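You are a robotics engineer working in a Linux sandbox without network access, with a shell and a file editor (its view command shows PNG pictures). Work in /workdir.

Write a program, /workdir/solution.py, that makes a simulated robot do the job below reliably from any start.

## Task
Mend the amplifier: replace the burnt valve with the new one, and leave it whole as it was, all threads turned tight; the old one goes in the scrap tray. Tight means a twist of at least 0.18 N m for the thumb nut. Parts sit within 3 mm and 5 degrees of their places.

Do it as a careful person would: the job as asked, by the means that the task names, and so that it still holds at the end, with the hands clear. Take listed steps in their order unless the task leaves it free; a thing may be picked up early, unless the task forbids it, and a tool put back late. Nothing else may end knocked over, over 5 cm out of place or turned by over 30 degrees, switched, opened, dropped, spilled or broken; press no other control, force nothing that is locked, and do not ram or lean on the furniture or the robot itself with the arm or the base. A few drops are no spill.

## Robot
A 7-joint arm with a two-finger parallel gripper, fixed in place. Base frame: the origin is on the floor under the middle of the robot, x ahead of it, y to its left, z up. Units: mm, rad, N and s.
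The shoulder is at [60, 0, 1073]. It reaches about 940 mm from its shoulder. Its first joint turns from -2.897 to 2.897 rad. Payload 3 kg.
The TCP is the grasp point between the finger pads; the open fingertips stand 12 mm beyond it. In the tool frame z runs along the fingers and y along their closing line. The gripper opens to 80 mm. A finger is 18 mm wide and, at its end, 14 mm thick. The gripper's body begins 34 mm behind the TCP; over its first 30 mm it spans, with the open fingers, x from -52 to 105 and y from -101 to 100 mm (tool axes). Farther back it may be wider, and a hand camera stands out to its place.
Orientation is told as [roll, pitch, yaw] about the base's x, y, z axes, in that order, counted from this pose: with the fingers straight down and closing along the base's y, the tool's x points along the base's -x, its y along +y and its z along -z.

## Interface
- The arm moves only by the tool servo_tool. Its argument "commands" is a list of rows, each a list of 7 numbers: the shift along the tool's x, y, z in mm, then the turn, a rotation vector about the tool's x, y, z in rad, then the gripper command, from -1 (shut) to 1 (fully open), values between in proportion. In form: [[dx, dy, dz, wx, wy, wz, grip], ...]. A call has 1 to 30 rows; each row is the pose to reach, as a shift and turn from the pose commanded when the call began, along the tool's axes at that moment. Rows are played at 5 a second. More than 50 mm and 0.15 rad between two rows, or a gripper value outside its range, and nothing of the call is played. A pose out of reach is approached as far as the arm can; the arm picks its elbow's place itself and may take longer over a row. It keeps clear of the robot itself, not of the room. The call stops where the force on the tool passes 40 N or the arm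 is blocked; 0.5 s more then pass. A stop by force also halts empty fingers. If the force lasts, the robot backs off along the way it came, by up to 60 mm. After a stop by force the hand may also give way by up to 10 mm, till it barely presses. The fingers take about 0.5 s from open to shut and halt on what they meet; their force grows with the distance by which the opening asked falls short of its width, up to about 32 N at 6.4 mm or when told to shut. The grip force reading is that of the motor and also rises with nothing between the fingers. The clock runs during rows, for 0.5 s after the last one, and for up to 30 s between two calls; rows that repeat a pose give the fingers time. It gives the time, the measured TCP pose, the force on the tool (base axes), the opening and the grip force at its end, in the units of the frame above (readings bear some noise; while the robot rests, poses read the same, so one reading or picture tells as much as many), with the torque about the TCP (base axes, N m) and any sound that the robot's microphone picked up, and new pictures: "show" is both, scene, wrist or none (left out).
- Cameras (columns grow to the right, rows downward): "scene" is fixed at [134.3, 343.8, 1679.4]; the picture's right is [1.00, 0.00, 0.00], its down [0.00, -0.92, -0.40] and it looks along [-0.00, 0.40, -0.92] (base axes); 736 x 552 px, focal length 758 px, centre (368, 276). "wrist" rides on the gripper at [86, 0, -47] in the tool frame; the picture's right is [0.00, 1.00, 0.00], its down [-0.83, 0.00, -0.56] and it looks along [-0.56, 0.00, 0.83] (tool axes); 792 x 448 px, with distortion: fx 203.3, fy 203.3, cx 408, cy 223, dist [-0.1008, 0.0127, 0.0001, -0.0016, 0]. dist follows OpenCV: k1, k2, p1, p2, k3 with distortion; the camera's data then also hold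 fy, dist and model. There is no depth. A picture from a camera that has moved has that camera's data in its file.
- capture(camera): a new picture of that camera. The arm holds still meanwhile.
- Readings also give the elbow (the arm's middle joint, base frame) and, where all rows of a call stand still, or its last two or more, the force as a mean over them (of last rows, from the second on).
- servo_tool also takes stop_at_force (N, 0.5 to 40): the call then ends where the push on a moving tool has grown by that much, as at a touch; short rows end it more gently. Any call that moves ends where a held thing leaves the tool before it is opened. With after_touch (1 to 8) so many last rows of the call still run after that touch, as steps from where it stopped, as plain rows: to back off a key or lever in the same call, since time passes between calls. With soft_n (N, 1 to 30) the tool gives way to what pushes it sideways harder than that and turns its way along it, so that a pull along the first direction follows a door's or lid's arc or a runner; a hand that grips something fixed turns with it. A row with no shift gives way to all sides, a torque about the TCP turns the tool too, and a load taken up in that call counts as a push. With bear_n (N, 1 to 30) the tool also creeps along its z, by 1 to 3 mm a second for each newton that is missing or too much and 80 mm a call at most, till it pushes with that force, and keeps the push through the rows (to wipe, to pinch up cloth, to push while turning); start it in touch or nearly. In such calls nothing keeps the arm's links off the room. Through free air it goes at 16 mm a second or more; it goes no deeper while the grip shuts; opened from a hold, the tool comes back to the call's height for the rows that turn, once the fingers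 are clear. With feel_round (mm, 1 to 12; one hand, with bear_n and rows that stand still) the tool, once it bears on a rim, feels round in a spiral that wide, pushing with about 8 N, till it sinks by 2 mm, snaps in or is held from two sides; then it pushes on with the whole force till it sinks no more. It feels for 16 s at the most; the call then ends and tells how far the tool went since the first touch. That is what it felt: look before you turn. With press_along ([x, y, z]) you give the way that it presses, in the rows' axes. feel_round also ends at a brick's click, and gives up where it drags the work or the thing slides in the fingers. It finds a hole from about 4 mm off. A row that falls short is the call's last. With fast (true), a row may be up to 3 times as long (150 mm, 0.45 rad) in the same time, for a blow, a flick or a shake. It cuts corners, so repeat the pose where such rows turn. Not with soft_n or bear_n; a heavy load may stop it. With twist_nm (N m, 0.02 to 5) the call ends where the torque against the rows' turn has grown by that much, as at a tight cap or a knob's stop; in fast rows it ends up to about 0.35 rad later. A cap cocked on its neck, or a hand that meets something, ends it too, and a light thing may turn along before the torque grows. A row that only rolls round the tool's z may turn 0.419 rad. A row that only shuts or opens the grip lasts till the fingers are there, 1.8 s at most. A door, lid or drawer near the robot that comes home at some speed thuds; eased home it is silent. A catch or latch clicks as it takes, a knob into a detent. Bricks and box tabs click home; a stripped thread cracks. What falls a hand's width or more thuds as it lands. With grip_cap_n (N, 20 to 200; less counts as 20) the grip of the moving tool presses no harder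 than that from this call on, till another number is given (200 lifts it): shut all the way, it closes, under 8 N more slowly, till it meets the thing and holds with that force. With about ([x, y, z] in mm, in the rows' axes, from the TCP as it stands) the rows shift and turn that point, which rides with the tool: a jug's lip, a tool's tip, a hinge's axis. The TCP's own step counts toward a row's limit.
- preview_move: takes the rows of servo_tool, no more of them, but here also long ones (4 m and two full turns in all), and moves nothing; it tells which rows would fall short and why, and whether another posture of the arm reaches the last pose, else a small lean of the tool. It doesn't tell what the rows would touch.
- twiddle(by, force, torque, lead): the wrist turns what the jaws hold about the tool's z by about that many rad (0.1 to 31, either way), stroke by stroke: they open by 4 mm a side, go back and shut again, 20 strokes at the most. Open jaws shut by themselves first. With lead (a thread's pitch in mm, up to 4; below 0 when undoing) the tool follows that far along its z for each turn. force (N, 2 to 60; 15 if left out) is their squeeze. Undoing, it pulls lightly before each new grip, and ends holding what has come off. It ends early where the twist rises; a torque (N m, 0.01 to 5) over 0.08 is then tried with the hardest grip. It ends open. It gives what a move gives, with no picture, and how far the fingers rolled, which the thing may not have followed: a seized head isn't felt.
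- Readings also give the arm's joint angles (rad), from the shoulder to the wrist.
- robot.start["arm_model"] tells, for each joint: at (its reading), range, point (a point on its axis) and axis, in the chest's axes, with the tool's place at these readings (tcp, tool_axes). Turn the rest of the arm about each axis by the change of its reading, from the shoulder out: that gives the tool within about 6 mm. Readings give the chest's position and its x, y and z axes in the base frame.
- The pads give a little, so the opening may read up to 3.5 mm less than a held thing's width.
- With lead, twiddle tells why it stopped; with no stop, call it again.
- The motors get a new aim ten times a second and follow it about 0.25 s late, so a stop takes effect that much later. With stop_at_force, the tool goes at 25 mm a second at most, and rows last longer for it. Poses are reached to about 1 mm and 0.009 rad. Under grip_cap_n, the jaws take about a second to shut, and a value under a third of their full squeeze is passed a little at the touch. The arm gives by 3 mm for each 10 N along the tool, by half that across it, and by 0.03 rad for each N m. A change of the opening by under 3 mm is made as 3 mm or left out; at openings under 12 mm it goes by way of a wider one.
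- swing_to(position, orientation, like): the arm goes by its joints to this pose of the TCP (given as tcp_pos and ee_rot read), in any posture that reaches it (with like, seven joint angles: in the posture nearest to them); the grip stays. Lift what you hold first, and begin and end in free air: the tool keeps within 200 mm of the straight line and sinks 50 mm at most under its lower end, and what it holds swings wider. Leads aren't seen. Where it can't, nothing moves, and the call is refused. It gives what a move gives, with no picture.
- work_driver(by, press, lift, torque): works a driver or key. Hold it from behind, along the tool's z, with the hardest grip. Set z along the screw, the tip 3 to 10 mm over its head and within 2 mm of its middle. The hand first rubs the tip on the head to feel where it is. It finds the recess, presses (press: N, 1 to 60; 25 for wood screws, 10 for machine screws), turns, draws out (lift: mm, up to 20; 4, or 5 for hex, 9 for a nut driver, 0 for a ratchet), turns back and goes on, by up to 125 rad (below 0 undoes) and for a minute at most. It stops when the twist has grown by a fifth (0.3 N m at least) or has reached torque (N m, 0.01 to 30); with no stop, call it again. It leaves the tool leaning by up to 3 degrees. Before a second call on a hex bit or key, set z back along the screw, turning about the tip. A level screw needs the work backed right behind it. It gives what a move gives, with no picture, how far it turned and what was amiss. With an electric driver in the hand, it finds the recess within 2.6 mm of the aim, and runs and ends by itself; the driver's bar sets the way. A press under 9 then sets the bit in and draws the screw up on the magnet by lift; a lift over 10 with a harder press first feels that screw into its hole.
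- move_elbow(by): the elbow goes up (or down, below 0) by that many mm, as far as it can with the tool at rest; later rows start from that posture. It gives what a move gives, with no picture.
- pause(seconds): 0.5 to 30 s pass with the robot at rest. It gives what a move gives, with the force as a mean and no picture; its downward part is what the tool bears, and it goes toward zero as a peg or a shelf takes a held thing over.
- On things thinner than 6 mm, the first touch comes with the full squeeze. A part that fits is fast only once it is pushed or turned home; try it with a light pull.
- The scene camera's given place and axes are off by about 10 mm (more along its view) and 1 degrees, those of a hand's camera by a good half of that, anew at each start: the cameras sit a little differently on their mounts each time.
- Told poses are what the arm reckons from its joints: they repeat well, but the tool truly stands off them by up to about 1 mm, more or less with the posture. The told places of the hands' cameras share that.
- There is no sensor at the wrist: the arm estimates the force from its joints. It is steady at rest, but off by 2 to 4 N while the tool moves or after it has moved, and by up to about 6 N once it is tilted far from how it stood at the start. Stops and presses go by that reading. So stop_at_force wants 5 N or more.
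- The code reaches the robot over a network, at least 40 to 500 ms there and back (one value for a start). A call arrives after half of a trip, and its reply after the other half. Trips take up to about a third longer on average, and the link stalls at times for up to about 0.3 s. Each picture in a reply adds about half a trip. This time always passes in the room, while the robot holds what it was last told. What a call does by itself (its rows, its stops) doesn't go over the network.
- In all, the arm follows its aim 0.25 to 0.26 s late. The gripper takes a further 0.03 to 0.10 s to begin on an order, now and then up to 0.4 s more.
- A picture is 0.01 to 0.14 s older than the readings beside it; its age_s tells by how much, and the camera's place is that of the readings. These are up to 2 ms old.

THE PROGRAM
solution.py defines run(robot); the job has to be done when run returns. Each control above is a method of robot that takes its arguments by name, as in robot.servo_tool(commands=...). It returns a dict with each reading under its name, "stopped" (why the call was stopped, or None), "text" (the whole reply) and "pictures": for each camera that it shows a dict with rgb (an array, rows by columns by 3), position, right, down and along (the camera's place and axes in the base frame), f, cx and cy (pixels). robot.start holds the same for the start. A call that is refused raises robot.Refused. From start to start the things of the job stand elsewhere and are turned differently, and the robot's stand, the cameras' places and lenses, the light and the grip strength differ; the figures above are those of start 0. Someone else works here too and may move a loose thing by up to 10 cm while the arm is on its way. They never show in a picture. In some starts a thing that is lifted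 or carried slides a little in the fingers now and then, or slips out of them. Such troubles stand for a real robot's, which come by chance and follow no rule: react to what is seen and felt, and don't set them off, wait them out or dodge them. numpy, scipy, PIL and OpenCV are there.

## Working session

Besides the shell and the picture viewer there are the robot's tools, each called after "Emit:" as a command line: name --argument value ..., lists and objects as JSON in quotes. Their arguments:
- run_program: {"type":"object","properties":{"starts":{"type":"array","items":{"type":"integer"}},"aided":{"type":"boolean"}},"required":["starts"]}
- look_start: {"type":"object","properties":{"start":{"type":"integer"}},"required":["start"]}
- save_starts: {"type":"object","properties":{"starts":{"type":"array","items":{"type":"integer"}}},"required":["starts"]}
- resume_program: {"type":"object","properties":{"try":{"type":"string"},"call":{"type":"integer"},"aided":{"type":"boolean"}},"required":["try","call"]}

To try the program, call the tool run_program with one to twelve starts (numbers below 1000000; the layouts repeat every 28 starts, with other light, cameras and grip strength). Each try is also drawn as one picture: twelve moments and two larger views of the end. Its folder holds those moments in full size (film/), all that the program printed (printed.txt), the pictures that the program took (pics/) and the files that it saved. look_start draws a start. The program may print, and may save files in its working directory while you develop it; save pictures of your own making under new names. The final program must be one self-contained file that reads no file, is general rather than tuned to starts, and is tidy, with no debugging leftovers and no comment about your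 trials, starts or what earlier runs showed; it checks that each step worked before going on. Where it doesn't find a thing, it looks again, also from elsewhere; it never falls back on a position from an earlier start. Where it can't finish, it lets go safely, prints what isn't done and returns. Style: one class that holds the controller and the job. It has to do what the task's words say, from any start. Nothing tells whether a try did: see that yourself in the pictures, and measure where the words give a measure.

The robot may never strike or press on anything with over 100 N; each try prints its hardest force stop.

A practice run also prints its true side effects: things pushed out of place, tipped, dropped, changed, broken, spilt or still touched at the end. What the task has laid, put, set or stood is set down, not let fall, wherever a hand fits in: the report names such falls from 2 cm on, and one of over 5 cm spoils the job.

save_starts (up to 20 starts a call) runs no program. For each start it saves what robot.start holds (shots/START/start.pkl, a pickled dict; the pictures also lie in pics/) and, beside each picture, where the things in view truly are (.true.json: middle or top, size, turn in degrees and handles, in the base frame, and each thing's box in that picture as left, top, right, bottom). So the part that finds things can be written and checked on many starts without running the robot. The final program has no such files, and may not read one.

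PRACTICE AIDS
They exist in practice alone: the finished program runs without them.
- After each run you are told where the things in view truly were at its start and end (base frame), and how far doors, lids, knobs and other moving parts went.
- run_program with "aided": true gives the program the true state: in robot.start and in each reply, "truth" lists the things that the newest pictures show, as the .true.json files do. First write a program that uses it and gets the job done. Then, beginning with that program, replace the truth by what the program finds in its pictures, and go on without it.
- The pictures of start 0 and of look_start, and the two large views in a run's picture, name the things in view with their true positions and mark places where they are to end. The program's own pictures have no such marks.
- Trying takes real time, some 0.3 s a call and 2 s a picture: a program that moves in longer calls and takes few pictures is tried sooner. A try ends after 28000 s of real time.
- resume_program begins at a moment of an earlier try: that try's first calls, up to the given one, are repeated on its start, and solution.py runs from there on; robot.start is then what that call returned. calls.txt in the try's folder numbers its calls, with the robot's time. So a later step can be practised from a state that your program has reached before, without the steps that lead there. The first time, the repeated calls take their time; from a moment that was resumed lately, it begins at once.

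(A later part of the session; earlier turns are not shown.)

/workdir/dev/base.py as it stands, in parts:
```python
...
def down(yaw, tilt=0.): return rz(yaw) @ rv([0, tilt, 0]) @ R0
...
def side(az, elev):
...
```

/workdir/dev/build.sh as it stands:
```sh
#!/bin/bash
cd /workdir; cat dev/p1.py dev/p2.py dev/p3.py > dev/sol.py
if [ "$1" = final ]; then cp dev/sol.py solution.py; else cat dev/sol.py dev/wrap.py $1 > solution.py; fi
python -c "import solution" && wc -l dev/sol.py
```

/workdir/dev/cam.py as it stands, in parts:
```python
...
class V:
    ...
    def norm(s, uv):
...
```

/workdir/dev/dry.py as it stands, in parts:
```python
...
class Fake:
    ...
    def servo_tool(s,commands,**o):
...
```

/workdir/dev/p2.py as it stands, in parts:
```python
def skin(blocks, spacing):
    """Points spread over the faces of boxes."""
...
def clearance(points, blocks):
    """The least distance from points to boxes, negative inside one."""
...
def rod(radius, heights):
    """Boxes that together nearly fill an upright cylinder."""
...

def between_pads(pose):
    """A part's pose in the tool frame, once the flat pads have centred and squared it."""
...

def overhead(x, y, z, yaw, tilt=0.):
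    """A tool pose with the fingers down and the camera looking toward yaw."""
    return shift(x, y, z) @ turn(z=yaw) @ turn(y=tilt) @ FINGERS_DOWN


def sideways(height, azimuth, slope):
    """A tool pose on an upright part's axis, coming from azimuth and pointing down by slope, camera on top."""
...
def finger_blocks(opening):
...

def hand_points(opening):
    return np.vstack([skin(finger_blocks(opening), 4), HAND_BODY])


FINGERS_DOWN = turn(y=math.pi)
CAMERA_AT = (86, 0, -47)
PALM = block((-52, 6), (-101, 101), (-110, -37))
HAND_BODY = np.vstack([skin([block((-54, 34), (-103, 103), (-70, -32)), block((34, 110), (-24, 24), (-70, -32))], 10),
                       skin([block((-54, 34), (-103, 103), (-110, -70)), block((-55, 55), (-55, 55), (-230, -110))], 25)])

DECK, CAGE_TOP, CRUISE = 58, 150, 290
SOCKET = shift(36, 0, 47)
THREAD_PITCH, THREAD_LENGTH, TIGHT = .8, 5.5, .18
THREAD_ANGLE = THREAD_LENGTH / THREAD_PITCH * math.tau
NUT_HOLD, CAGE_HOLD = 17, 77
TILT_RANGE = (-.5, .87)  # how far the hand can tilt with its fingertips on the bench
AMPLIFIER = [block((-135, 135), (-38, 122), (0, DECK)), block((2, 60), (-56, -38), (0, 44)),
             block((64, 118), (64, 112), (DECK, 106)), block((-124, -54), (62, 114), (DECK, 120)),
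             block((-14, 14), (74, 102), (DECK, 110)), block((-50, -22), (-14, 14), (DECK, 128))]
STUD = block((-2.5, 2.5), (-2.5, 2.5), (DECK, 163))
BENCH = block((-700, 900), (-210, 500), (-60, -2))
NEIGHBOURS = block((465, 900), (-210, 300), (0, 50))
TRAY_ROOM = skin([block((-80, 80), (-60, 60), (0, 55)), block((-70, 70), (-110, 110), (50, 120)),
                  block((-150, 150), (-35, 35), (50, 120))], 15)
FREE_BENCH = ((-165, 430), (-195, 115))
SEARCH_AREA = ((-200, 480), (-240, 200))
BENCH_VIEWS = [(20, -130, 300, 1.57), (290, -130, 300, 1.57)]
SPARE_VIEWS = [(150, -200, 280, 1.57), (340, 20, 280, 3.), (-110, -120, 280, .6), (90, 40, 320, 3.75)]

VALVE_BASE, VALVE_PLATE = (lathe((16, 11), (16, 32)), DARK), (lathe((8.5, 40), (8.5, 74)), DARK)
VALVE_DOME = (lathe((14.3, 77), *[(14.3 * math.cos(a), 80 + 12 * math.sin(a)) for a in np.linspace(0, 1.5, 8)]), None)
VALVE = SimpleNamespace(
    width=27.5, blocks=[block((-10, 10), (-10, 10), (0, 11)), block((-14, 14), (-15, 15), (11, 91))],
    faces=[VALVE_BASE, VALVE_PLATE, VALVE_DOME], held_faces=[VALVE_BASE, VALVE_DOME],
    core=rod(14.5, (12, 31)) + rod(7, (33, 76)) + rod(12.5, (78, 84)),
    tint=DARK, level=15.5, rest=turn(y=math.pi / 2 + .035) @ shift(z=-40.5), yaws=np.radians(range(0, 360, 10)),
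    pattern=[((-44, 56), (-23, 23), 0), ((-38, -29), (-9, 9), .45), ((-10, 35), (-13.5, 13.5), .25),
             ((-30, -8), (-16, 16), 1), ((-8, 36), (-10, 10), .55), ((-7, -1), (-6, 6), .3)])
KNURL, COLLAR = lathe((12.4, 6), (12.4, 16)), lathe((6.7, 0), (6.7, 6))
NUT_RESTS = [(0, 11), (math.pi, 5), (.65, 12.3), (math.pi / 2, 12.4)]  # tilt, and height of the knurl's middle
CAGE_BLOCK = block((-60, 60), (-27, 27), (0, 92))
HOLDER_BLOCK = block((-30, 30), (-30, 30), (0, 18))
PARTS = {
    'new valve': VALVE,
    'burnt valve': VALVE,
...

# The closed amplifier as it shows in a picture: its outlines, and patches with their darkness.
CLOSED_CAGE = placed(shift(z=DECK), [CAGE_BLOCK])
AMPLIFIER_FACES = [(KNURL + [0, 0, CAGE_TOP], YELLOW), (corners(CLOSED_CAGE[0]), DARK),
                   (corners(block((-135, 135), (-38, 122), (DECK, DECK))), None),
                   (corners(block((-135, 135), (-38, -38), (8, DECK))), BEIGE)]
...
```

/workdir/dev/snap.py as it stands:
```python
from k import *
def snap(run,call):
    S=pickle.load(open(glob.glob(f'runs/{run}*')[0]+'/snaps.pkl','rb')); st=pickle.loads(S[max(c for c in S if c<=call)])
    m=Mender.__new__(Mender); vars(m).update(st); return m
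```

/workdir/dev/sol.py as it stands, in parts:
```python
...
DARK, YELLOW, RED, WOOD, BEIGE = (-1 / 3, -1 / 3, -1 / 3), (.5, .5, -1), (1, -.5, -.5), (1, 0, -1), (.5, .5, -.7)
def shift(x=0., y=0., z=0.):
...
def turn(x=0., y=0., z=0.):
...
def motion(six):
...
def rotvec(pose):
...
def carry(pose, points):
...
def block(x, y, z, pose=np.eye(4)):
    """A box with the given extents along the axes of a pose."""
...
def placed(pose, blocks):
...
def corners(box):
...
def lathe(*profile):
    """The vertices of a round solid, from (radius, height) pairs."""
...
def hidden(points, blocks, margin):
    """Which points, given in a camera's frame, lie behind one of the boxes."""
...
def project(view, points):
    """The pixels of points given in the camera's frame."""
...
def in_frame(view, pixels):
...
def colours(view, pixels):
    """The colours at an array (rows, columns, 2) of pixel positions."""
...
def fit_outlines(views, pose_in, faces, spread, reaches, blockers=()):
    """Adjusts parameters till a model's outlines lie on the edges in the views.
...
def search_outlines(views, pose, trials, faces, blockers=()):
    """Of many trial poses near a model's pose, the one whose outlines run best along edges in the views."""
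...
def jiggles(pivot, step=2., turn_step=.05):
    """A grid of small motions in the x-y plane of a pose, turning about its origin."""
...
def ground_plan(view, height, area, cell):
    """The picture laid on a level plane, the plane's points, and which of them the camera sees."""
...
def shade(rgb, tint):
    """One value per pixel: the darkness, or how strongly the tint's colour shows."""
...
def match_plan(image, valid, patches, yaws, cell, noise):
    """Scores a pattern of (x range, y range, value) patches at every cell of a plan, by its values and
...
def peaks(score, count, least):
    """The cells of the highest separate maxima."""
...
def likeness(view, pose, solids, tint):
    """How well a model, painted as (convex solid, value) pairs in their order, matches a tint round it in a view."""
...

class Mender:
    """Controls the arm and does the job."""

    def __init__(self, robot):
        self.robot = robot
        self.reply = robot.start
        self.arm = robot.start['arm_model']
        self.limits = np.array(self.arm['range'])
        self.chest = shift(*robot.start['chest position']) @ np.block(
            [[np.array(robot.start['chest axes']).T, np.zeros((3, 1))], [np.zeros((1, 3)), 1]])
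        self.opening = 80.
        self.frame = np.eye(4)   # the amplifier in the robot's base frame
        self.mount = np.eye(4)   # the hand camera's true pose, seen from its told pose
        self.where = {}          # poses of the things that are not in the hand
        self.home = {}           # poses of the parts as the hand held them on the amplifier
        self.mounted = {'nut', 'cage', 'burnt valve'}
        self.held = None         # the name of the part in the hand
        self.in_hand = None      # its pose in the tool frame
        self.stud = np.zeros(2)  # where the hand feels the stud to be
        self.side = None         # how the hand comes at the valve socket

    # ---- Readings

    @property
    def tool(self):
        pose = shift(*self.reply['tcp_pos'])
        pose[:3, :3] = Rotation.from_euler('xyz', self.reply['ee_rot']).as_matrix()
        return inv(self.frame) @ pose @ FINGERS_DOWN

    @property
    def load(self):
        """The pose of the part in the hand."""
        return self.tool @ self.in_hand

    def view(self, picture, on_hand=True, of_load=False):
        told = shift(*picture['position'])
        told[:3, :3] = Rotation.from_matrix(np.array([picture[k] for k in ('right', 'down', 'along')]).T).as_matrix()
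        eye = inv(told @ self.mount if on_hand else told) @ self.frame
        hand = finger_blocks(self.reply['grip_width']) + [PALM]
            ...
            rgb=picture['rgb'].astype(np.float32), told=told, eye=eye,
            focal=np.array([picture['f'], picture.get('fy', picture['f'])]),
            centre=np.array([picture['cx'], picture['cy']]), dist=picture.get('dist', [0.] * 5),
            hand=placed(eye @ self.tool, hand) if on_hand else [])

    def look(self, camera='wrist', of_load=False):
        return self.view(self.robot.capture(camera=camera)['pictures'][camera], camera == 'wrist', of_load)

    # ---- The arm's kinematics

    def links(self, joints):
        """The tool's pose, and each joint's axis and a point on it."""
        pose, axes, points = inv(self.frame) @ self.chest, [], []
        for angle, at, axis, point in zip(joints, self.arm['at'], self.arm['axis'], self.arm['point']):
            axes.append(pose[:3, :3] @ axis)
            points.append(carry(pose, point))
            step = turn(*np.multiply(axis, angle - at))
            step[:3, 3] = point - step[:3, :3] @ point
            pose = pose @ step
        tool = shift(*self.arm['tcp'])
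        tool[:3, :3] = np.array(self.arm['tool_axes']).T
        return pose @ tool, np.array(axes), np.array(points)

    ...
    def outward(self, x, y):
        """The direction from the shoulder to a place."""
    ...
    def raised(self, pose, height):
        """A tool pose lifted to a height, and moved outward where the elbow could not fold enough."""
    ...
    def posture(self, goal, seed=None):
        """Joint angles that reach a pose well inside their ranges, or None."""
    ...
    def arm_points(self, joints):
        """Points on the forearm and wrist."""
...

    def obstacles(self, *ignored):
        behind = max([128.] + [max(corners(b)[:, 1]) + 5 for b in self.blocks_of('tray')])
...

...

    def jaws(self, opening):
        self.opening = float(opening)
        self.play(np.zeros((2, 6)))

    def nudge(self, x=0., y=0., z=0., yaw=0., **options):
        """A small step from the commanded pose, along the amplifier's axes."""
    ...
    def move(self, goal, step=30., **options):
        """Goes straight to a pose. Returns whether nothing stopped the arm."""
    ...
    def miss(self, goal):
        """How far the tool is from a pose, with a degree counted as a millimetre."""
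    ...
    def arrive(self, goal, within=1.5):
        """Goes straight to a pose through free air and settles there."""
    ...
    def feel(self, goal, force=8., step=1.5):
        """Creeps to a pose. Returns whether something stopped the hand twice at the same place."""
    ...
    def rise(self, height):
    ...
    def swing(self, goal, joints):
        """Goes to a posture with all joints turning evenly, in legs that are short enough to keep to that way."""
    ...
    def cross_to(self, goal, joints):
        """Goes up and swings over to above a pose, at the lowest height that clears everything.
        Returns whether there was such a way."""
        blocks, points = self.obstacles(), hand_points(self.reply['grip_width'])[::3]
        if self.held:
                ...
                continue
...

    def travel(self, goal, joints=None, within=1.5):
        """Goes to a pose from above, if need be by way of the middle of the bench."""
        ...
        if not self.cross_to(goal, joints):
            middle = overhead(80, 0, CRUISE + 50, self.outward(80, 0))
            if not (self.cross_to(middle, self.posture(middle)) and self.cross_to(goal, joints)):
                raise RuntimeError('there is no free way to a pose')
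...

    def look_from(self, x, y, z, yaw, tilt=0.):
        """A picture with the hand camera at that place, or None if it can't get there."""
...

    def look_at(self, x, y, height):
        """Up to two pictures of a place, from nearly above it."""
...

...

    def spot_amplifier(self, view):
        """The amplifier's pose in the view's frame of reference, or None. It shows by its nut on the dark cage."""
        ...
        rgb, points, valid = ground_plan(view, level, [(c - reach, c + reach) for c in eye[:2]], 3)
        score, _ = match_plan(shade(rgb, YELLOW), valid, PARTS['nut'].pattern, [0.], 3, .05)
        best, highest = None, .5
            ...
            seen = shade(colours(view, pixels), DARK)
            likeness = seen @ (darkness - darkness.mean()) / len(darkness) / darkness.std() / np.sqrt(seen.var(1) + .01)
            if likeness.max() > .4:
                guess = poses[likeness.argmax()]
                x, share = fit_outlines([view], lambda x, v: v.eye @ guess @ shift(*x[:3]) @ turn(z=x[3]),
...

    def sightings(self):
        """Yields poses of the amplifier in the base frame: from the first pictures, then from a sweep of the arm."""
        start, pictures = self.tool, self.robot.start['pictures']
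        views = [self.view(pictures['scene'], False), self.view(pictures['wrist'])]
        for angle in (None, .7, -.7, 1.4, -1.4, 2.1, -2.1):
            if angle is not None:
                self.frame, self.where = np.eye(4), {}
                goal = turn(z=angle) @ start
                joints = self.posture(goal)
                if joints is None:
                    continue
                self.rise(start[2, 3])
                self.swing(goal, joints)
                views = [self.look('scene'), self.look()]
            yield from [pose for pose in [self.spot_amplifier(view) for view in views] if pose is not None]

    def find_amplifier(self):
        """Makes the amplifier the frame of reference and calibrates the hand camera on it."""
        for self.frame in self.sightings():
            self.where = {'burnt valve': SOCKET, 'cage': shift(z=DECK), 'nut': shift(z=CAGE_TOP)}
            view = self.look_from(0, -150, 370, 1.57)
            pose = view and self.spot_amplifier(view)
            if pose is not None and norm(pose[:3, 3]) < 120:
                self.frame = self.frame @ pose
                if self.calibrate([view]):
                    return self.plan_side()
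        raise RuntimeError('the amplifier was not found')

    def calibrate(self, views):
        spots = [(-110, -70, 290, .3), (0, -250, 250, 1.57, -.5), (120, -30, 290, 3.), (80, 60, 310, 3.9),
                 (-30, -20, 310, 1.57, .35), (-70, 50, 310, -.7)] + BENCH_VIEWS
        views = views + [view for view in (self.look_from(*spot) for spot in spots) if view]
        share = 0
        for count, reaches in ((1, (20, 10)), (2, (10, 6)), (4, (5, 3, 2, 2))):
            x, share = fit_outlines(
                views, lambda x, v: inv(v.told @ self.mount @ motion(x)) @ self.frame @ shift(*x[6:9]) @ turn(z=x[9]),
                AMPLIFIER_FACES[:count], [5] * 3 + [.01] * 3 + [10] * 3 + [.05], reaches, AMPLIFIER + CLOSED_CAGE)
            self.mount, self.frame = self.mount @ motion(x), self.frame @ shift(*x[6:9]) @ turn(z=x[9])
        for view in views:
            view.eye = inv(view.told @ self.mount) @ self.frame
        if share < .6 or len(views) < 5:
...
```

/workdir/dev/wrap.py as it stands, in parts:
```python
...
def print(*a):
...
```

```bash
cd /workdir && ls runs | tail -40; for d in runs/02[0-9]*; do echo "== $d"; grep -E "MOVED|TROUBLE|left the tool|thud" $d/printed.txt | grep -v SUMMARY | cut -c1-200 | head -8; done
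```

```text
015_start0
016_start0
017_start1
017_start12
017_start13
017_start15
017_start17
017_start19
017_start2
017_start21
017_start23
017_start3
017_start5
017_start9
018_start0
019_start0
020_start0
020_start19
020_start22
020_start5
021_start22
022_start5
023_start29
023_start30
023_start37
023_start40
023_start41
023_start45
023_start46
023_start47
023_start50
023_start51
023_start52
023_start55
024_start55
025_start55
026_start41
027_start41
028_start41
029_start41
== runs/020_start0
   MOVED thumb nut 31 [ 40. 706. 903.] -> 32 [ 40. 706. 908.] -176.0 0
   MOVED thumb nut 32 [ 40. 706. 908.] -> 33 [ 41. 706. 933.] -176.0 0
   MOVED burnt valve 100 [284. 751. 759.] -> 101 [284. 756. 759.] 64.0 92
   MOVED new valve 117 [121. 601. 756.] -> 118 [121. 600. 785.] -27.0 91
   MOVED valve cage 158 [-66. 592. 786.] -> 159 [-66. 592. 815.] -90.0 0
   MOVED thumb nut 191 [416. 575. 748.] -> 192 [416. 575. 778.] -122.0 1
== runs/020_start19
   MOVED thumb nut 39 [139. 648. 903.] -> 40 [139. 648. 908.] 149.0 0
   MOVED thumb nut 40 [139. 648. 908.] -> 41 [139. 648. 934.] 149.0 0
== runs/020_start22
== runs/020_start5
   MOVED thumb nut 33 [456. 510. 903.] -> 34 [456. 510. 908.] 101.0 0
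   MOVED thumb nut 34 [456. 510. 908.] -> 35 [456. 510. 933.] 101.0 0
   MOVED new valve 114 [339. 412. 755.] -> 115 [338. 412. 774.] 160.0 92
   MOVED new valve 139 [313. 373. 755.] -> 140 [313. 373. 785.] -97.0 92
   MOVED valve cage 219 [341. 638. 786.] -> 220 [341. 638. 815.] -180.0 1
== runs/021_start22
== runs/022_start5
== runs/023_start29
   MOVED thumb nut 38 [174. 612. 908.] -> 39 [174. 612. 933.] -33.0 0
   MOVED new valve 116 [309. 369. 755.] -> 117 [307. 367. 755.] 43.0 92
   MOVED valve holder 116 [257. 359. 749.] -> 117 [255. 356. 749.] -62.0 0
   ! 118 servo_tool stopped in row 1: the held thing left the tool; the commanded pose is now the measured one [] [309.5, 362.8, 790.5] 0.0
TROUBLE the new valve slipped out of the fingers
TROUBLE the nut does not come tight
== runs/023_start30
   MOVED thumb nut 40 [ 90. 656. 908.] -> 41 [ 90. 656. 933.] 23.0 0
   MOVED burnt valve 109 [354. 708. 759.] -> 110 [354. 703. 759.] -87.0 92
== runs/023_start37
   MOVED thumb nut 37 [ 542. -103.  908.] -> 38 [ 541. -103.  932.] 37.0 0
   MOVED valve holder 120 [ 305. -126.  749.] -> 121 [ 302. -124.  749.] -131.0 0
== runs/023_start40
   MOVED thumb nut 37 [ 506. -209.  908.] -> 38 [ 506. -209.  933.] 43.0 1
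TROUBLE the fingers have no room round the new valve
TROUBLE the fingers have no room round the new valve
TROUBLE the fingers have no room round the new valve
== runs/023_start41
   MOVED thumb nut 35 [103. 683. 908.] -> 36 [103. 683. 933.] 154.0 0
   ! 40 swing_to the held thing left the tool; the commanded pose is now the measured one ['heard: thud'] [183.4, 519.0, 918.0] 0.0
TROUBLE the nut slipped out of the fingers
   MOVED burnt valve 127 [321. 524. 759.] -> 128 [317. 520. 759.] -136.0 92
   MOVED valve holder 142 [227. 423. 749.] -> 143 [223. 425. 749.] -34.0 0
   ! 146 swing_to the held thing left the tool; the commanded pose is now the measured one [] [170.5, 451.3, 814.8] 0.0
TROUBLE the new valve slipped out of the fingers
TROUBLE the nut does not come tight
== runs/023_start45
   MOVED thumb nut 44 [ 310. -555.  907.] -> 45 [ 310. -555.  930.] -110.0 0
   MOVED burnt valve 117 [ 216. -436.  759.] -> 118 [ 218. -432.  759.] 65.0 92
   MOVED thumb nut 223 [ -25. -422.  748.] -> 224 [ -64. -395.  748.] -88.0 0
   MOVED thumb nut 224 [ -64. -395.  748.] -> 225 [ -78. -386.  748.] -88.0 0
TROUBLE the nut is no longer where it was
   MOVED thumb nut 225 [ -78. -386.  748.] -> 226 [ -89. -378.  748.] -89.0 0
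== runs/023_start46
   MOVED thumb nut 35 [606. 260. 908.] -> 36 [606. 260. 933.] 130.0 0
   MOVED burnt valve 105 [658.  -4. 759.] -> 106 [650.  -4. 759.] -178.0 92
TROUBLE the nut does not come tight
== runs/023_start47
   MOVED thumb nut 42 [139. 647. 907.] -> 43 [139. 647. 933.] -29.0 0
TROUBLE the new valve was not found
TROUBLE the new valve was not found
   MOVED valve cage 240 [-46. 640. 786.] -> 241 [ 19. 609. 786.] 42.0 0
TROUBLE the cage is no longer where it was
== runs/023_start50
   MOVED thumb nut 39 [506. 261. 908.] -> 40 [506. 260. 932.] 142.0 0
   ! 220 servo_tool stopped in row 1: the held thing left the tool; the commanded pose is now the measured one [] [389.5, -115.9, 790.4] 0.0
TROUBLE the nut slipped out of the fingers
   MOVED thumb nut 238 [ 382. -116.  750.] -> 239 [ 380. -116.  752.] -178.0 56
TROUBLE the nut does not go over the stud
TROUBLE the nut does not go over the stud
== runs/023_start51
   MOVED thumb nut 36 [556. 410. 908.] -> 37 [556. 410. 934.] 107.0 0
TROUBLE the new valve was not found
TROUBLE the new valve was not found
TROUBLE the new valve was not found
== runs/023_start52
   MOVED thumb nut 33 [456. 510. 908.] -> 34 [456. 510. 933.] -61.0 0
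   MOVED burnt valve 101 [496. 244. 759.] -> 102 [503. 244. 759.] -180.0 92
== runs/023_start55
   MOVED thumb nut 37 [174. 683. 908.] -> 38 [174. 683. 932.] -31.0 0
   ! 231 servo_tool stopped in row 6: the held thing left the tool; the commanded pose is now the measured one ['heard: thud'] [341.9, 319.1, 958.2] 0.0
TROUBLE the nut slipped out of the fingers
TROUBLE the nut does not come tight
TROUBLE the nut does not come tight
== runs/024_start55
== runs/025_start55
== runs/026_start41
== runs/027_start41
== runs/028_start41
== runs/029_start41
```

```bash
cd /workdir && cat dev/veval.py dev/vsnap.py dev/k.py dev/vdata.py | head -150
```

```text
import os; os.environ['OMP_NUM_THREADS']='1'; os.environ['OPENBLAS_NUM_THREADS']='1'
from vdata import *
import sol, multiprocessing as mp
cv2.setNumThreads(1)
PAT={'old':VALVE.pattern,
 'new':[((-44,56),(-23,23),0),((-38,-29),(-9,9),.45),((-10,35),(-13.5,13.5),.25),((-30,-8),(-16,16),1),((-8,36),(-10,10),.55),((-7,-1),(-6,6),.3),((38,50),(-11,11),-.05)]}
D=labelled()
def likeness(pose,view,pat):
    seen=view.eye@pose; side=np.cross(seen[:3,2],carry(seen,[0,0,45])); side/=norm(side)
    u,v=np.mgrid[-44:56:2.,-22:23:2.]; val=np.full(u.shape,np.nan)
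    for (x0,x1),(y0,y1),k in pat: val[(u>=x0)&(u<=x1)&(v>=y0)&(v<=y1)]=k
    pts=seen[:3,3]+(u[...,None]+40.5)*seen[:3,2]+v[...,None]*side
    px=project(view,pts.reshape(-1,3)).reshape(*u.shape,2); g=shade(colours(view,px),DARK); g=g.clip(np.percentile(g,20))
    ok=np.isfinite(val); return np.corrcoef(g[ok],val[ok])[0,1]*g.std()/math.hypot(g.std(),.1)
def one(i):
    p=D[i]; m=Mender.__new__(Mender); m.where=p.where; m.frame=p.frame; view=p.v; out={}
    rgb,points,valid=ground_plan(view,VALVE.level,SEARCH_AREA,2)
    scr=placed(view.eye,m.screens('new valve'))
    valid&=~hidden(carry(view.eye,points.reshape(-1,3)),scr,0).reshape(valid.shape)
    if valid.sum()<200: return None
    vis=False
    if p.true is not None:
        q=carry(view.eye@p.true,[[0,0,5],[0,0,45],[0,0,85]]); vis=in_frame(view,project(view,q)).all() and not hidden(q,scr+view.hand,3).any()
    elif p.lying: return None
    for k,pat in PAT.items():
        score,yaws=match_plan(shade(rgb,DARK),valid,pat,VALVE.yaws,2,.08); c=[]
        for cell in peaks(score,5,.3):
            pose,share=m.refine('new valve',shift(*points[cell])@turn(z=yaws[cell])@VALVE.rest,[view],(4,3,2))
            good=p.true is not None and norm(carry(pose,[[0,0,0],[0,0,90]])-carry(p.true,[[0,0,0],[0,0,90]]),axis=1).max()<12
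            c.append((good,bool(m.is_burnt(pose,view)),float(score[cell]),share,likeness(pose,view,PAT['new']),*points[cell][:2]))
        out[k]=c
    return i,p.run,p.call,vis,out
if __name__=='__main__':
    R=[r for r in mp.Pool(2).map(one,range(0,len(D),int(sys.argv[1]))) if r]; pickle.dump(R,open('/tmp/veval.pkl','wb'))
from veval import *
C=pickle.load(open('/tmp/vcand.pkl','rb'))
def edge_support(view, pose, moves, faces, blockers):
    scores=[]
    for solid,tint in faces:
        points,pixels,normals=outline(view,view.eye@pose,solid)
        seen=carry(view.eye@pose,points)
        free=in_frame(view,pixels)&~hidden(seen,view.hand,3)&~hidden(seen,placed(view.eye@pose,blockers),1)
        points,normals=points[free],normals[free]
        if len(points)<4: continue
        k=np.linspace(0,len(points)-1,min(len(points),40)).astype(int); points,normals=points[k],normals[k]
        P=view.eye@moves
        px=project(view,(points@P[:,:3,:3].transpose(0,2,1)+P[:,None,:3,3]).reshape(-1,3)).reshape(len(moves),-1,2)
        drop=np.log((colours(view,px-1.3*normals)+15)/(colours(view,px+1.3*normals)+15))
        r=norm(drop,axis=2)/3**.5 if tint is None else drop@np.array(tint)
        scores.append(np.tanh(r/(.3)).mean(1))
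    return np.sum(scores,0)/len(faces) if scores else np.zeros(len(moves))
GRID=[(shift(x,y),turn(z=a)) for x in range(-10,11,2) for y in range(-10,11,2) for a in np.radians(np.arange(-21,21.1,3))]
SH=np.array([g[0] for g in GRID]); TU=np.array([g[1] for g in GRID])
def snapto(m,pose,view):
    mid=shift(*carry(pose,[0,0,30]))
    moves=SH@mid@TU@inv(mid)@pose
    s=edge_support(view,pose,moves,VALVE.faces,VALVE.core+placed(inv(pose),m.screens('new valve')))
    return moves[s.argmax()],s.max()
def one(i):
    p=D[i]; m=Mender.__new__(Mender); m.where=p.where; view=p.v; out={}
    if C[i] is None: return None
    scr=placed(view.eye,m.screens('new valve')); vis=False
    if p.true is not None:
        q=carry(view.eye@p.true,[[0,0,5],[0,0,45],[0,0,85]]); vis=in_frame(view,project(view,q)).all() and not hidden(q,scr+view.hand,3).any()
        eye=inv(p.v.eye)[:3,3]-carry(p.true,[0,0,45]); vis&=eye[2]/norm(eye)>.7
    elif p.lying: return None
    for k in C[i]:
        c=[]
        for g,score in C[i][k]:
            g2,sup=snapto(m,g,view)
            pose,share=m.refine('new valve',g2,[view],(3,2))
            err=99 if p.true is None else norm((carry(pose,[[0,0,0],[0,0,90]])-carry(p.true,[[0,0,0],[0,0,90]]))[:,:2],axis=1).max()
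            c.append((err<9,bool(m.is_burnt(pose,view)),float(score),share,likeness(pose,view,PAT['new']),*pose[:2,3],sup,err))
        out[k]=c
    return i,p.run,p.call,vis,out
if __name__=='__main__':
    R=[r for r in mp.Pool(2).map(one,list(C)) if r]; pickle.dump(R,open('/tmp/veval.pkl','wb'))
import sys,pickle,glob,time; sys.path.insert(0,'dev')
from sol import *
def load(d):
    P=pickle.load(open(glob.glob(f'runs/{d}*')[0]+'/pics.pkl','rb'))
    for p in P:
        v=SimpleNamespace(**p['view']); v.rgb=v.rgb.astype(np.float32); p['v']=v
    return [SimpleNamespace(**p) for p in P]
def recal(P):
    "re-express early views with the final calibration"
    M,A=P[-1].mount,P[-1].frame
    for p in P:
        if p.v.hand: p.v.eye=inv(p.v.told@M)@A
        p.tool=inv(A)@p.frame@p.tool
def draw(view,pose,faces,sc=3,blockers=(),pad=25,gam=.7,size=None):
    ps=[]
    for s,t in faces:
        P,px,n,f=outline(view,pose,s,blockers); ps.append(px[f])
    a=np.vstack(ps+[project(view,pose[None,:3,3]).clip(5,440)]); x0,y0=np.maximum(a.min(0)-pad,0).astype(int); x1,y1=(a.max(0)+pad).astype(int)
    im=(255*(view.rgb[y0:y1,x0:x1,::-1]/255)**gam).astype(np.uint8)
    if size: sc=size/max(im.shape[:2])
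    im=cv2.resize(im,None,fx=sc,fy=sc,interpolation=cv2.INTER_CUBIC)
    for p in a: cv2.circle(im,tuple(np.round((p-[x0,y0]+.5)*sc-.5).astype(int).tolist()),1,(0,255,0),-1)
    return im
def sheet(ims,cols,f='v/a.png'):
    h=max(i.shape[0] for i in ims); w=max(i.shape[1] for i in ims); m=np.zeros((-(-len(ims)//cols)*h,cols*w,3),np.uint8)
    for k,im in enumerate(ims): m[k//cols*h:k//cols*h+im.shape[0],k%cols*w:k%cols*w+im.shape[1]]=im
    cv2.imwrite(f,m)
np.set_printoptions(precision=2,suppress=True,linewidth=160)
from snap import *
import os
def dataset():
    out=[]
    for d in sorted(glob.glob('runs/0[2-9]*_start*'))+sorted(glob.glob('runs/017_*')):
        if not os.path.exists(d+'/pics.pkl') or not os.path.exists(d+'/snaps.pkl'): continue
        P=load(d[5:])
        if len(P)<10: continue
        M,A=P[-1].mount,P[-1].frame
        for p in P:
            if not p.v.hand or p.held=='new valve' or p.call<12: continue
            p.v.eye=inv(p.v.told@M)@A; p.frame=A; p.run=d[5:]
            out.append(p)
    return out
if __name__=='__main__':
    D=dataset(); print(len(D)); seen=set()
    for p in D:
        t=p.truth.get('new valve')
        if t and t['tilt']>80 and 'new valve' in p.where and p.run not in seen:
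            seen.add(p.run); w=p.where['new valve']; z=(p.frame@w)[:3,2]
            print(p.run,t['yaw'],round(math.degrees(math.atan2(z[1],z[0]))),{k:v for k,v in t.items() if k not in('name','box','centre','yaw')})
def labelled(name='new valve'):
    D=dataset(); poses={}
    for p in D:
        if name in p.where and abs(p.where[name][2,2])<.3 and p.where[name][2,3]<22: poses.setdefault(p.run,[]).append(p.where[name])
    if name=='new valve':
        for p in D:
            if p.run=='023_start51' and p.call==127:
                m=snap(p.run,115); poses[p.run]=[m.refine(name,shift(296,27,15.5)@turn(z=np.radians(324))@VALVE.rest,[p.v])[0]]
    for p in D:
        t=p.truth.get(name); p.true=None; p.lying=bool(t and t['tilt']>80); p.inview=bool(t)
        if p.lying:
            c=carry(inv(p.frame),t['centre'])
            for w in poses.get(p.run,[]):
                if norm((carry(w,[0,0,45.5])-c)[:2])<5: p.true=w
    return D
```

```bash
cd /workdir && grep -h "measure_load" runs/023_*/printed.txt | awk '{print $3,$4,$5,$6,$7,$8,$9,$10,$11,$12,$13,$14,$15,$16,$17}' | sort | cut -c1-130 | awk 'NR%2==0' | head -70; python - <<'E'
import json,glob
for k in range(28):
    T={t['name']:t for f in glob.glob(f'shots/{k}/pics/*.true.json') for t in json.load(open(f))['things']}
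    t=T.get('new valve'); print(k, t and (t.get('tilt'),t.get('yaw')), end='; ')
print(); print(sorted(T))
E
```

```text
burnt valve share 0.87 moved [1.9,0.0,1.1] [0.0,0.1,0.0] w 26.9 err [1.0,-0.7,-1.7] tilt 82 vs 82.0
burnt valve share 0.90 moved [1.9,0.0,1.1] [0.0,0.1,0.0] w 26.7 err [1.4,-1.0,-0.3] tilt 82 vs 82.2
burnt valve share 0.91 moved [1.5,0.0,0.8] [0.0,0.3,0.0] w 26.8 err [0.7,-0.5,-0.8] tilt 82 vs 81.7
burnt valve share 0.94 moved [-0.1,0.0,-0.1] [0.0,-0.2,0.0] w 26.9 err [1.3,-1.2,-0.3] tilt 1 vs 0.2
burnt valve share 0.95 moved [0.0,0.0,-0.1] [0.0,-0.1,0.0] w 27.0 err [1.3,-0.7,-0.9] tilt 2 vs 0.2
burnt valve share 0.96 moved [-0.2,0.0,-1.0] [0.0,-0.4,0.0] w 26.8 err [-1.5,-0.4,-1.4] tilt 83 vs 82.9
burnt valve share 0.96 moved [2.8,0.0,2.2] [0.0,0.0,0.0] w 27.0 err [-0.5,-1.3,-2.4] tilt 81 vs 81.5
burnt valve share 0.97 moved [0.9,0.0,-1.0] [0.0,-0.1,0.0] w 26.8 err [0.5,-0.9,-0.3] tilt 1 vs 0.1
burnt valve share 0.98 moved [-0.5,0.0,-0.3] [0.0,-0.1,0.0] w 27.0 err [0.3,-1.0,-1.7] tilt 2 vs 0.2
burnt valve share 0.99 moved [0.5,0.0,-1.3] [0.0,-0.2,0.0] w 27.0 err [0.6,-1.7,-1.9] tilt 0 vs 0.2
burnt valve share 0.99 moved [1.5,0.0,1.4] [0.0,-0.1,0.0] w 26.9 err [-0.4,-0.5,-1.4] tilt 82 vs 82.0
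burnt valve share 1.00 moved [0.2,0.0,-0.8] [0.0,-0.5,0.0] w 26.8 err [0.7,-1.1,-2.2] tilt 0 vs 0.5
cage share 0.72 moved [0.5,0.0,-0.1] [0.0,-0.2,0.0] w 53.8 err [0.7,0.9,-1.7] tilt 0 vs 0.4 
cage share 0.77 moved [0.1,0.0,0.1] [0.0,0.1,0.0] w 54.0 err [-0.3,0.7,-2.8] tilt 0 vs 0.2 
cage share 0.80 moved [0.5,0.0,-0.4] [0.0,-0.1,0.0] w 54.0 err [0.9,-0.4,-2.0] tilt 0 vs 0.1 
cage share 0.83 moved [-0.1,0.0,-0.3] [0.0,-0.2,0.0] w 53.8 err [0.0,0.1,-0.3] tilt 0 vs 0.2 
cage share 0.83 moved [0.6,0.0,0.5] [0.0,0.4,0.0] w 54.0 err [1.1,1.1,-1.8] tilt 0 vs 0.2 
cage share 0.86 moved [-0.6,0.0,-0.7] [0.0,-0.3,0.0] w 54.0 err [0.0,-0.2,-2.1] tilt 0 vs 0.2 
cage share 0.87 moved [-0.3,0.0,0.3] [0.0,0.1,0.0] w 53.8 err [0.0,-0.1,-0.1] tilt 0 vs 0.1 
cage share 0.88 moved [-0.0,0.0,-0.3] [0.0,-0.3,0.0] w 53.8 err [0.4,-0.9,-0.7] tilt 0 vs 0.2 
cage share 0.89 moved [0.1,0.0,-0.5] [0.0,0.2,0.0] w 53.7 err [0.3,-0.1,-1.2] tilt 0 vs 0.2 
cage share 0.90 moved [0.4,0.0,0.2] [0.0,-0.2,0.0] w 53.7 err [1.7,0.3,-0.6] tilt 0 vs 0.4 
cage share 0.92 moved [0.5,0.0,-0.3] [0.0,-0.1,0.0] w 53.9 err [1.5,-0.4,-0.5] tilt 0 vs 0.1 
cage share 0.93 moved [-2.1,0.0,-0.3] [0.0,-0.1,0.0] w 53.8 err [-0.5,0.6,-0.4] tilt 0 vs 0.2 
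cage share 0.94 moved [0.2,0.0,-0.4] [0.0,-0.3,0.0] w 53.8 err [0.4,-0.5,0.1] tilt 0 vs 0.4 
cage share 0.96 moved [-0.2,0.0,-0.0] [0.0,-0.1,0.0] w 53.9 err [0.8,-0.6,-2.2] tilt 0 vs 0.1 
cage share 0.97 moved [0.2,0.0,-0.4] [0.0,-0.1,0.0] w 53.8 err [-1.1,-0.3,-0.5] tilt 1 vs 0.0 
cage share 0.98 moved [0.1,0.0,-0.7] [0.0,-0.4,0.0] w 53.7 err [-0.5,-0.7,-1.2] tilt 0 vs 0.3 
new valve share 0.81 moved [-0.2,0.0,-0.2] [0.0,3.0,0.0] w 26.7 err [0.4,-0.7,-2.1] tilt 92 vs 89.0
new valve share 0.82 moved [0.7,0.0,-0.6] [0.0,1.8,0.0] w 26.8 err [-0.5,-0.2,-2.4] tilt 92 vs 90.2
new valve share 0.85 moved [-1.3,0.0,-0.8] [0.0,-0.1,0.0] w 26.7 err [0.2,0.8,-0.5] tilt 3 vs 0.3
new valve share 0.86 moved [0.6,0.0,0.3] [0.0,2.7,0.0] w 26.8 err [-1.4,-1.0,-2.3] tilt 92 vs 89.3
new valve share 0.89 moved [-0.7,0.0,0.2] [0.0,3.1,0.0] w 26.9 err [0.5,-1.8,-2.5] tilt 92 vs 88.9
new valve share 0.89 moved [0.2,0.0,0.4] [0.0,2.8,0.0] w 26.9 err [0.3,2.8,-1.6] tilt 1 vs 2.7
new valve share 0.90 moved [0.3,0.0,0.4] [0.0,-0.1,0.0] w 26.8 err [0.1,1.0,-2.6] tilt 1 vs 0.0
new valve share 0.92 moved [-0.6,0.0,0.4] [0.0,2.1,0.0] w 27.0 err [0.8,1.4,-2.1] tilt 92 vs 89.8
new valve share 0.94 moved [-1.2,0.0,-0.2] [0.0,-0.2,0.0] w 26.8 err [-0.9,0.7,0.0] tilt 3 vs 0.0
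new valve share 0.96 moved [-2.8,0.0,0.6] [0.0,5.2,0.0] w 26.8 err [-0.1,0.3,-1.9] tilt 5 vs 5.6
nut share 0.53 moved [1.7,0.0,1.5] [0.0,-2.4,0.0] w 24.6 err [1.7,-1.0,0.4] tilt 0 vs 2.0 
nut share 0.61 moved [2.0,0.0,-0.9] [0.0,0.3,0.0] w 24.6 err [1.7,-0.9,0.5] tilt 0 vs 0.4 
nut share 0.62 moved [0.0,0.0,0.1] [0.0,-0.0,0.0] w 25.4 err [0.3,-0.8,-0.5] tilt 0 vs 0.4 
nut share 0.66 moved [1.8,0.0,-1.0] [0.0,-0.4,0.0] w 24.8 err [0.5,-0.8,-0.5] tilt 1 vs 0.4 
nut share 0.73 moved [-1.6,0.0,-0.1] [0.0,-0.5,0.0] w 24.7 err [-0.9,0.2,-1.1] tilt 1 vs 0.4 
nut share 0.83 moved [-0.4,0.0,-0.2] [0.0,-1.1,0.0] w 24.6 err [1.1,-0.1,-0.2] tilt 0 vs 0.9 
nut share 0.83 moved [0.8,0.0,0.1] [0.0,-1.4,0.0] w 24.8 err [0.9,0.1,-0.6] tilt 0 vs 1.4 
nut share 0.85 moved [1.5,0.0,-0.2] [0.0,-1.0,0.0] w 24.7 err [-1.6,-0.1,-0.2] tilt 0 vs 1.1 
nut share 0.87 moved [-1.9,0.0,-0.2] [0.0,0.2,0.0] w 24.6 err [1.3,-0.3,-0.4] tilt 0 vs 0.3 
nut share 0.88 moved [-1.3,0.0,-0.5] [0.0,-1.0,0.0] w 24.9 err [0.8,-2.3,-1.6] tilt 1 vs 0.3 
nut share 0.90 moved [0.3,0.0,-0.5] [0.0,-0.2,0.0] w 25.4 err [-0.8,0.0,1.8] tilt 0 vs 0.3 
0 (92, -27.0); 1 (92, 44.0); 2 (92, 173.0); 3 (92, 165.0); 4 (92, 173.0); 5 (92, 161.0); 6 (92, 158.0); 7 (92, 179.0); 8 (92, -110.0); 9 (92, 155.0); 10 (92, -127.0); 11 (92, -73.0); 12 (92, -28.0); 13 (92, 149.0); 14 (92, 114.0); 15 (92, -118.0); 16 (92, -15.0); 17 (92, 133.0); 18 (92, 65.0); 19 (92, 164.0); 20 (92, 141.0); 21 (92, -128.0); 22 (92, 113.0); 23 (92, 158.0); 24 (92, 177.0); 25 (92, -161.0); 26 (92, 68.0); 27 (92, -64.0); 
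['burnt valve', 'machine head', 'new valve', 'rectifier', 'scrap', 'thumb nut', 'valve cage', 'valve holder']
```

```bash
cd /workdir && cp dev/p3.py dev/old/p3_ctx4.py && python - <<'E'
import re
s=open('dev/p2.py').read()
a=s.index("FINGERS_DOWN = turn(y=math.pi)")
head=s[:a]
head=head.replace('''def overhead(x, y, z''','''def upright_tilt(pose):
    """The tilt of the hand at which a part stands upright, from the part's pose in the tool frame."""
    return math.atan2(pose[0, 2], -pose[2, 2])


def overhead(x, y, z''')
head=head.replace('''def hand_points(opening):
    return np.vstack([skin(finger_blocks(opening), 4), HAND_BODY])
''','''def hand_points(opening):
    return np.vstack([skin(finger_blocks(opening), 4), HAND_BODY])


def lying(x, y, floor, yaw):
    """The pose of a valve on its side."""
    return shift(x, y, floor + VALVE.level) @ turn(z=yaw) @ VALVE.rest


def middle(name, pose):
    """The point by which a thing's place is reckoned."""
    return (pose @ inv(PARTS[name].rest))[:3, 3]


def on_bench(points):
    """How far the points stay inside the free part of the bench."""
    low, high = np.transpose(FREE_BENCH)
    return min((points[:, :2] - low).min(), (high - points[:, :2]).min())
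''')
tail='''FINGERS_DOWN = turn(y=math.pi)
CAMERA_AT = (86, 0, -47)
PALM = block((-52, 6), (-101, 101), (-110, -37))
HAND_BODY = np.vstack([
    skin([block((-54, 34), (-103, 103), (-70, -32)), block((34, 110), (-24, 24), (-70, -32))], 10),
    skin([block((-54, 34), (-103, 103), (-110, -70)), block((-55, 55), (-55, 55), (-230, -110))], 25)])
TILT_RANGE = (-.5, .87)  # how far the hand can tilt with its fingertips on the bench

# The amplifier and its surroundings.
DECK, CAGE_TOP, CRUISE = 58, 150, 290
SOCKET = shift(36, 0, 47)
SEATS = {'nut': shift(z=CAGE_TOP), 'cage': shift(z=DECK), 'burnt valve': SOCKET, 'new valve': SOCKET}
THREAD_PITCH, THREAD_LENGTH, TIGHT = .8, 5.5, .18
THREAD_ANGLE = THREAD_LENGTH / THREAD_PITCH * math.tau
AMPLIFIER = [block((-135, 135), (-38, 122), (0, DECK)), block((2, 60), (-56, -38), (0, 44)),
             block((64, 118), (64, 112), (DECK, 106)), block((-124, -54), (62, 114), (DECK, 120)),
             block((-14, 14), (74, 102), (DECK, 110)), block((-50, -22), (-14, 14), (DECK, 128))]
STUD = block((-2.5, 2.5), (-2.5, 2.5), (DECK, 163))
BENCH = block((-700, 900), (-210, 500), (-60, 0))
NEIGHBOURS = block((465, 900), (-210, 300), (0, 50))
FREE_BENCH = ((-165, 430), (-195, 115))
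SEARCH_AREA = ((-200, 480), (-240, 200))

# Places for the hand camera: x, y, z, yaw and, for some, tilt.
OVERVIEW, FRONT_VIEW = (0, -150, 370, 1.57), (0, -250, 250, 1.57, -.5)
BENCH_VIEWS = [(20, -130, 300, 1.57), (290, -130, 300, 1.57)]
SPARE_VIEWS = [(150, -200, 280, 1.57), (340, 20, 280, 3.), (-110, -120, 280, .6), (90, 40, 320, 3.75),
               (-70, 50, 310, -.7)]
CALIBRATION_VIEWS = [(-110, -70, 290, .3), FRONT_VIEW, (120, -30, 290, 3.), (80, 60, 310, 3.9),
                     (-30, -20, 310, 1.57, .35), (-70, 50, 310, -.7)] + BENCH_VIEWS

# How the hand holds the parts, and the room that it needs at the tray and at a lying valve.
NUT_HOLD, CAGE_HOLD, VALVE_HOLD = 17, 77, sideways(65, math.pi, .14)
TRAY_ROOM = skin([block((-80, 80), (-60, 60), (0, 55)), block((-70, 70), (-110, 110), (50, 120)),
                  block((-150, 150), (-35, 35), (50, 120))], 15)
VALVE_ROOM = np.vstack([carry(hold, hand_points(44)[::3])
                        for hold in (VALVE_HOLD, sideways(45, math.pi, 0) @ turn(z=math.pi))])

VALVE_BASE, VALVE_PLATE = (lathe((16, 11), (16, 32)), DARK), (lathe((8.5, 40), (8.5, 74)), DARK)
VALVE_DOME = (lathe((14.3, 77), *[(14.3 * math.cos(a), 80 + 12 * math.sin(a)) for a in np.linspace(0, 1.5, 8)]), None)
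KNURL, COLLAR = lathe((12.4, 6), (12.4, 16)), lathe((6.7, 0), (6.7, 6))
NUT_RESTS = [(0, 11), (math.pi, 5), (.65, 12.3), (math.pi / 2, 12.4)]  # tilt, and height of the knurl's middle
CAGE_BLOCK = block((-60, 60), (-27, 27), (0, 92))
HOLDER_BLOCK = block((-30, 30), (-30, 30), (0, 18))

# A thing fills its blocks and shows the outlines of its faces, unless its core hides them. From above it shows
# a pattern in its tint, at a level over what it rests on; rest is its pose seen from the pattern's middle.
# Standoffs say how far above and beside it the camera goes for a close look.
VALVE = SimpleNamespace(
    width=27.5, blocks=[block((-10, 10), (-10, 10), (0, 11)), block((-14, 14), (-15, 15), (11, 91))],
    faces=[VALVE_BASE, VALVE_PLATE, VALVE_DOME], held_faces=[VALVE_BASE, VALVE_DOME],
    core=rod(14.5, (12, 31)) + rod(7, (33, 76)) + rod(12.5, (78, 84)), standoffs=[(210, 45), (260, 45)],
    tint=DARK, level=15.5, rest=turn(y=math.pi / 2 + .035) @ shift(z=-40.5), yaws=np.radians(range(0, 360, 10)),
    pattern=[((-44, 56), (-23, 23), 0), ((-38, -29), (-9, 9), .45), ((-10, 35), (-13.5, 13.5), .25),
             ((-30, -8), (-16, 16), 1), ((-8, 36), (-10, 10), .55), ((-7, -1), (-6, 6), .3)])
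NUT = SimpleNamespace(
    width=25, blocks=[block((-11, 11), (-11, 11), (0, 16))], faces=[(KNURL, YELLOW)],
    held_faces=[(KNURL, YELLOW), (lathe((2.4, 16)), DARK)], core=[], standoffs=[(150, 100), (200, 125), (250, 145)],
    tint=YELLOW, level=11, rest=shift(z=-11), yaws=[0.],
    pattern=[((-21, 21), (-21, 21), 0), ((-13, 13), (-6, 6), 1), ((-6, 6), (-13, 13), 1), ((-10, 10), (-10, 10), 1)])
CAGE = SimpleNamespace(
    width=54, blocks=[CAGE_BLOCK], faces=[(corners(CAGE_BLOCK), DARK)], held_faces=[(corners(CAGE_BLOCK), DARK)],
    core=[], standoffs=[(205, 45)], tint=DARK, level=85, rest=shift(z=-85), yaws=np.radians(range(0, 180, 6)),
    pattern=[((-76, 76), (-42, 42), 0), ((-62, 62), (-29, 29), 1)])
TRAY = SimpleNamespace(
    blocks=[block((-75, 75), (-55, 55), (0, 2))] + [block((70 * k, 75 * k), (-55, 55), (0, 30)) for k in (-1, 1)]
    + [block((-75, 75), (50 * k, 55 * k), (0, 30)) for k in (-1, 1)],
    faces=[(np.vstack([lathe((13, 0), (14.5, 30)) + [60 * a, 40 * b, 0] for a in (-1, 1) for b in (-1, 1)]), RED)],
    core=[], standoffs=[(268, 45)], tint=RED, level=22, rest=shift(z=-22), yaws=np.radians(range(0, 180, 6)),
    pattern=[((-90, 90), (-70, 70), 0), ((-75, 75), (-55, 55), 1)])
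HOLDER = SimpleNamespace(
    blocks=[HOLDER_BLOCK], faces=[(corners(HOLDER_BLOCK), WOOD)], core=[],
    tint=WOOD, level=16, rest=shift(z=-16), yaws=np.radians(range(0, 90, 10)),
    pattern=[((-42, 42), (-42, 42), 0), ((-30, 30), (-30, 30), 1), ((-9, 9), (-9, 9), np.nan)])
PARTS = {'cage': CAGE, 'tray': TRAY, 'holder': HOLDER, 'new valve': VALVE, 'burnt valve': VALVE, 'nut': NUT}

'''
tail+=s[s.index("# The closed amplifier as it shows"):]
open('dev/p2.py','w').write(head+tail)

old=open('dev/old/p3_ctx4.py').read()
def part(a,b): return old[old.index(a):old.index(b)]
kin=part("    def links(self, joints):","    def obstacles(self")
motion_=part("    def jaws(self, opening):","    def look_at(self")
spot_amp=part("    def spot_amplifier(self","    def sightings(self")
view=part("    @property\n    def tool(self):","    # ---- The arm's kinematics")
new='''

class Mender:
    """Controls the arm and does the job."""

    def __init__(self, robot):
        self.robot = robot
        self.reply = robot.start
        self.arm = robot.start['arm_model']
        self.limits = np.array(self.arm['range'])
        self.chest = shift(*robot.start['chest position']) @ np.block(
            [[np.array(robot.start['chest axes']).T, np.zeros((3, 1))], [np.zeros((1, 3)), 1]])
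        self.frame = np.eye(4)             # the amplifier in the robot's base frame
        self.start = self.tool             # the tool's first pose, in the base frame
        self.mount = np.eye(4)             # the hand camera's true pose, seen from its told pose
        self.opening = 80.                 # the opening last asked of the jaws
        self.side = None                   # how the hand comes at the valve socket
        self.stud = np.zeros(2)            # where the hand felt the stud to be
        self.home = {}                     # the poses of cage and valve as the hand found them on the amplifier
        self.where = {}                    # the poses of the things that are not in the hand
        self.lost = {'new valve', 'tray'}  # the things that have to be looked for
        self.mounted = {'nut', 'cage', 'burnt valve'}
        self.fitted = set()                # those of the mounted parts that were put on and checked
        self.scrapped = False              # whether the burnt valve lies in the tray
        self.snapped = False               # whether the valve was heard to snap home
        self.held = None                   # the name of the part in the hand
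        self.in_hand = None                # its pose in the tool frame

    # ---- Readings

'''+view+'''    # ---- The arm's kinematics

'''+kin+'''    def ease(self, pose):
        """How far the joints stay from their limits on the way down to a pose; 0 if it is out of reach."""
        joints, hover = self.posture(pose), shift(z=45) @ pose
        if joints is None:
            return 0.
        above = [self.posture(self.raised(hover, hover[2, 3] + z), joints) for z in (0, 60, 160)]
        if any(q is None for q in above):
            return 0.
        return abs(np.array(above + [joints])[..., None] - self.limits).min()

    def choose(self, options):
        """Of (score, tool poses, result) options, the result of the best that the arm reaches, at ease if it can."""
        strained = None
        for _, poses, result in sorted(options, key=lambda option: -option[0])[:80]:
            ease = min(map(self.ease, poses))
            if ease > .15:
                return result
            if ease and strained is None:
                strained = result
        return strained

    def obstacles(self, *ignored):
        """Boxes round all that stands on the bench and behind it."""
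        behind = max([128.] + [max(corners(b)[:, 1]) + 5 for b in self.blocks_of('tray')])
        leaflet = block((-300, 900), (0, 200), (0, 310), shift(y=behind) @ turn(x=-.45))
        things = [b for name in self.where if name not in ignored for b in self.blocks_of(name)]
        return AMPLIFIER + [STUD, NEIGHBOURS, leaflet] + things

    def blocks_of(self, name):
        return placed(self.where[name], PARTS[name].blocks) if name in self.where else []

    # ---- Motion

    def play(self, rows, **options):
        """Plays rows of shifts and turns in the tool frame. Returns whether they ran to their end."""
        commands = [[*map(float, row), self.opening / 40 - 1] for row in rows]
        self.reply = self.robot.servo_tool(commands=commands, **options)
        self.snapped |= 'snap' in self.reply['text']
        return not self.reply['stopped']

'''+motion_.replace("blocks, points = self.obstacles(), hand_points","blocks, points = self.obstacles() + [BENCH], hand_points").replace('''            middle = overhead(80, 0, CRUISE + 50, self.outward(80, 0))
            if not (self.cross_to(middle, self.posture(middle)) and''','''            via = overhead(80, 0, CRUISE + 50, self.outward(80, 0))
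            if not (self.cross_to(via, self.posture(via)) and''').replace('''            if clearance(carry(goal, hand_points(self.opening)), self.obstacles()) > 15 and \\
                    self.posture(goal) is not None:''','''            gap = clearance(carry(goal, hand_points(self.opening)), self.obstacles())
            if gap > 15 and self.posture(goal) is not None:''')+'''    def look_round(self, spots):
        return [view for view in (self.look_from(*spot) for spot in spots) if view]

    def look_at(self, name, place):
        """Up to two close pictures of a thing, from different sides."""
        yaws, views = self.outward(*place[:2]) + np.array([-.6, .6, -1.5, 1.5, -2.4, 2.4]), []
        for (height, aside), yaw in itertools.product(PARTS[name].standoffs, yaws):
            eye = place + (-aside * math.cos(yaw), -aside * math.sin(yaw), height)
            if len(views) < 2 and not hidden((place - eye)[None], placed(shift(*-eye), self.screens(name)), 0)[0]:
                views += self.look_round([(*eye, yaw)])
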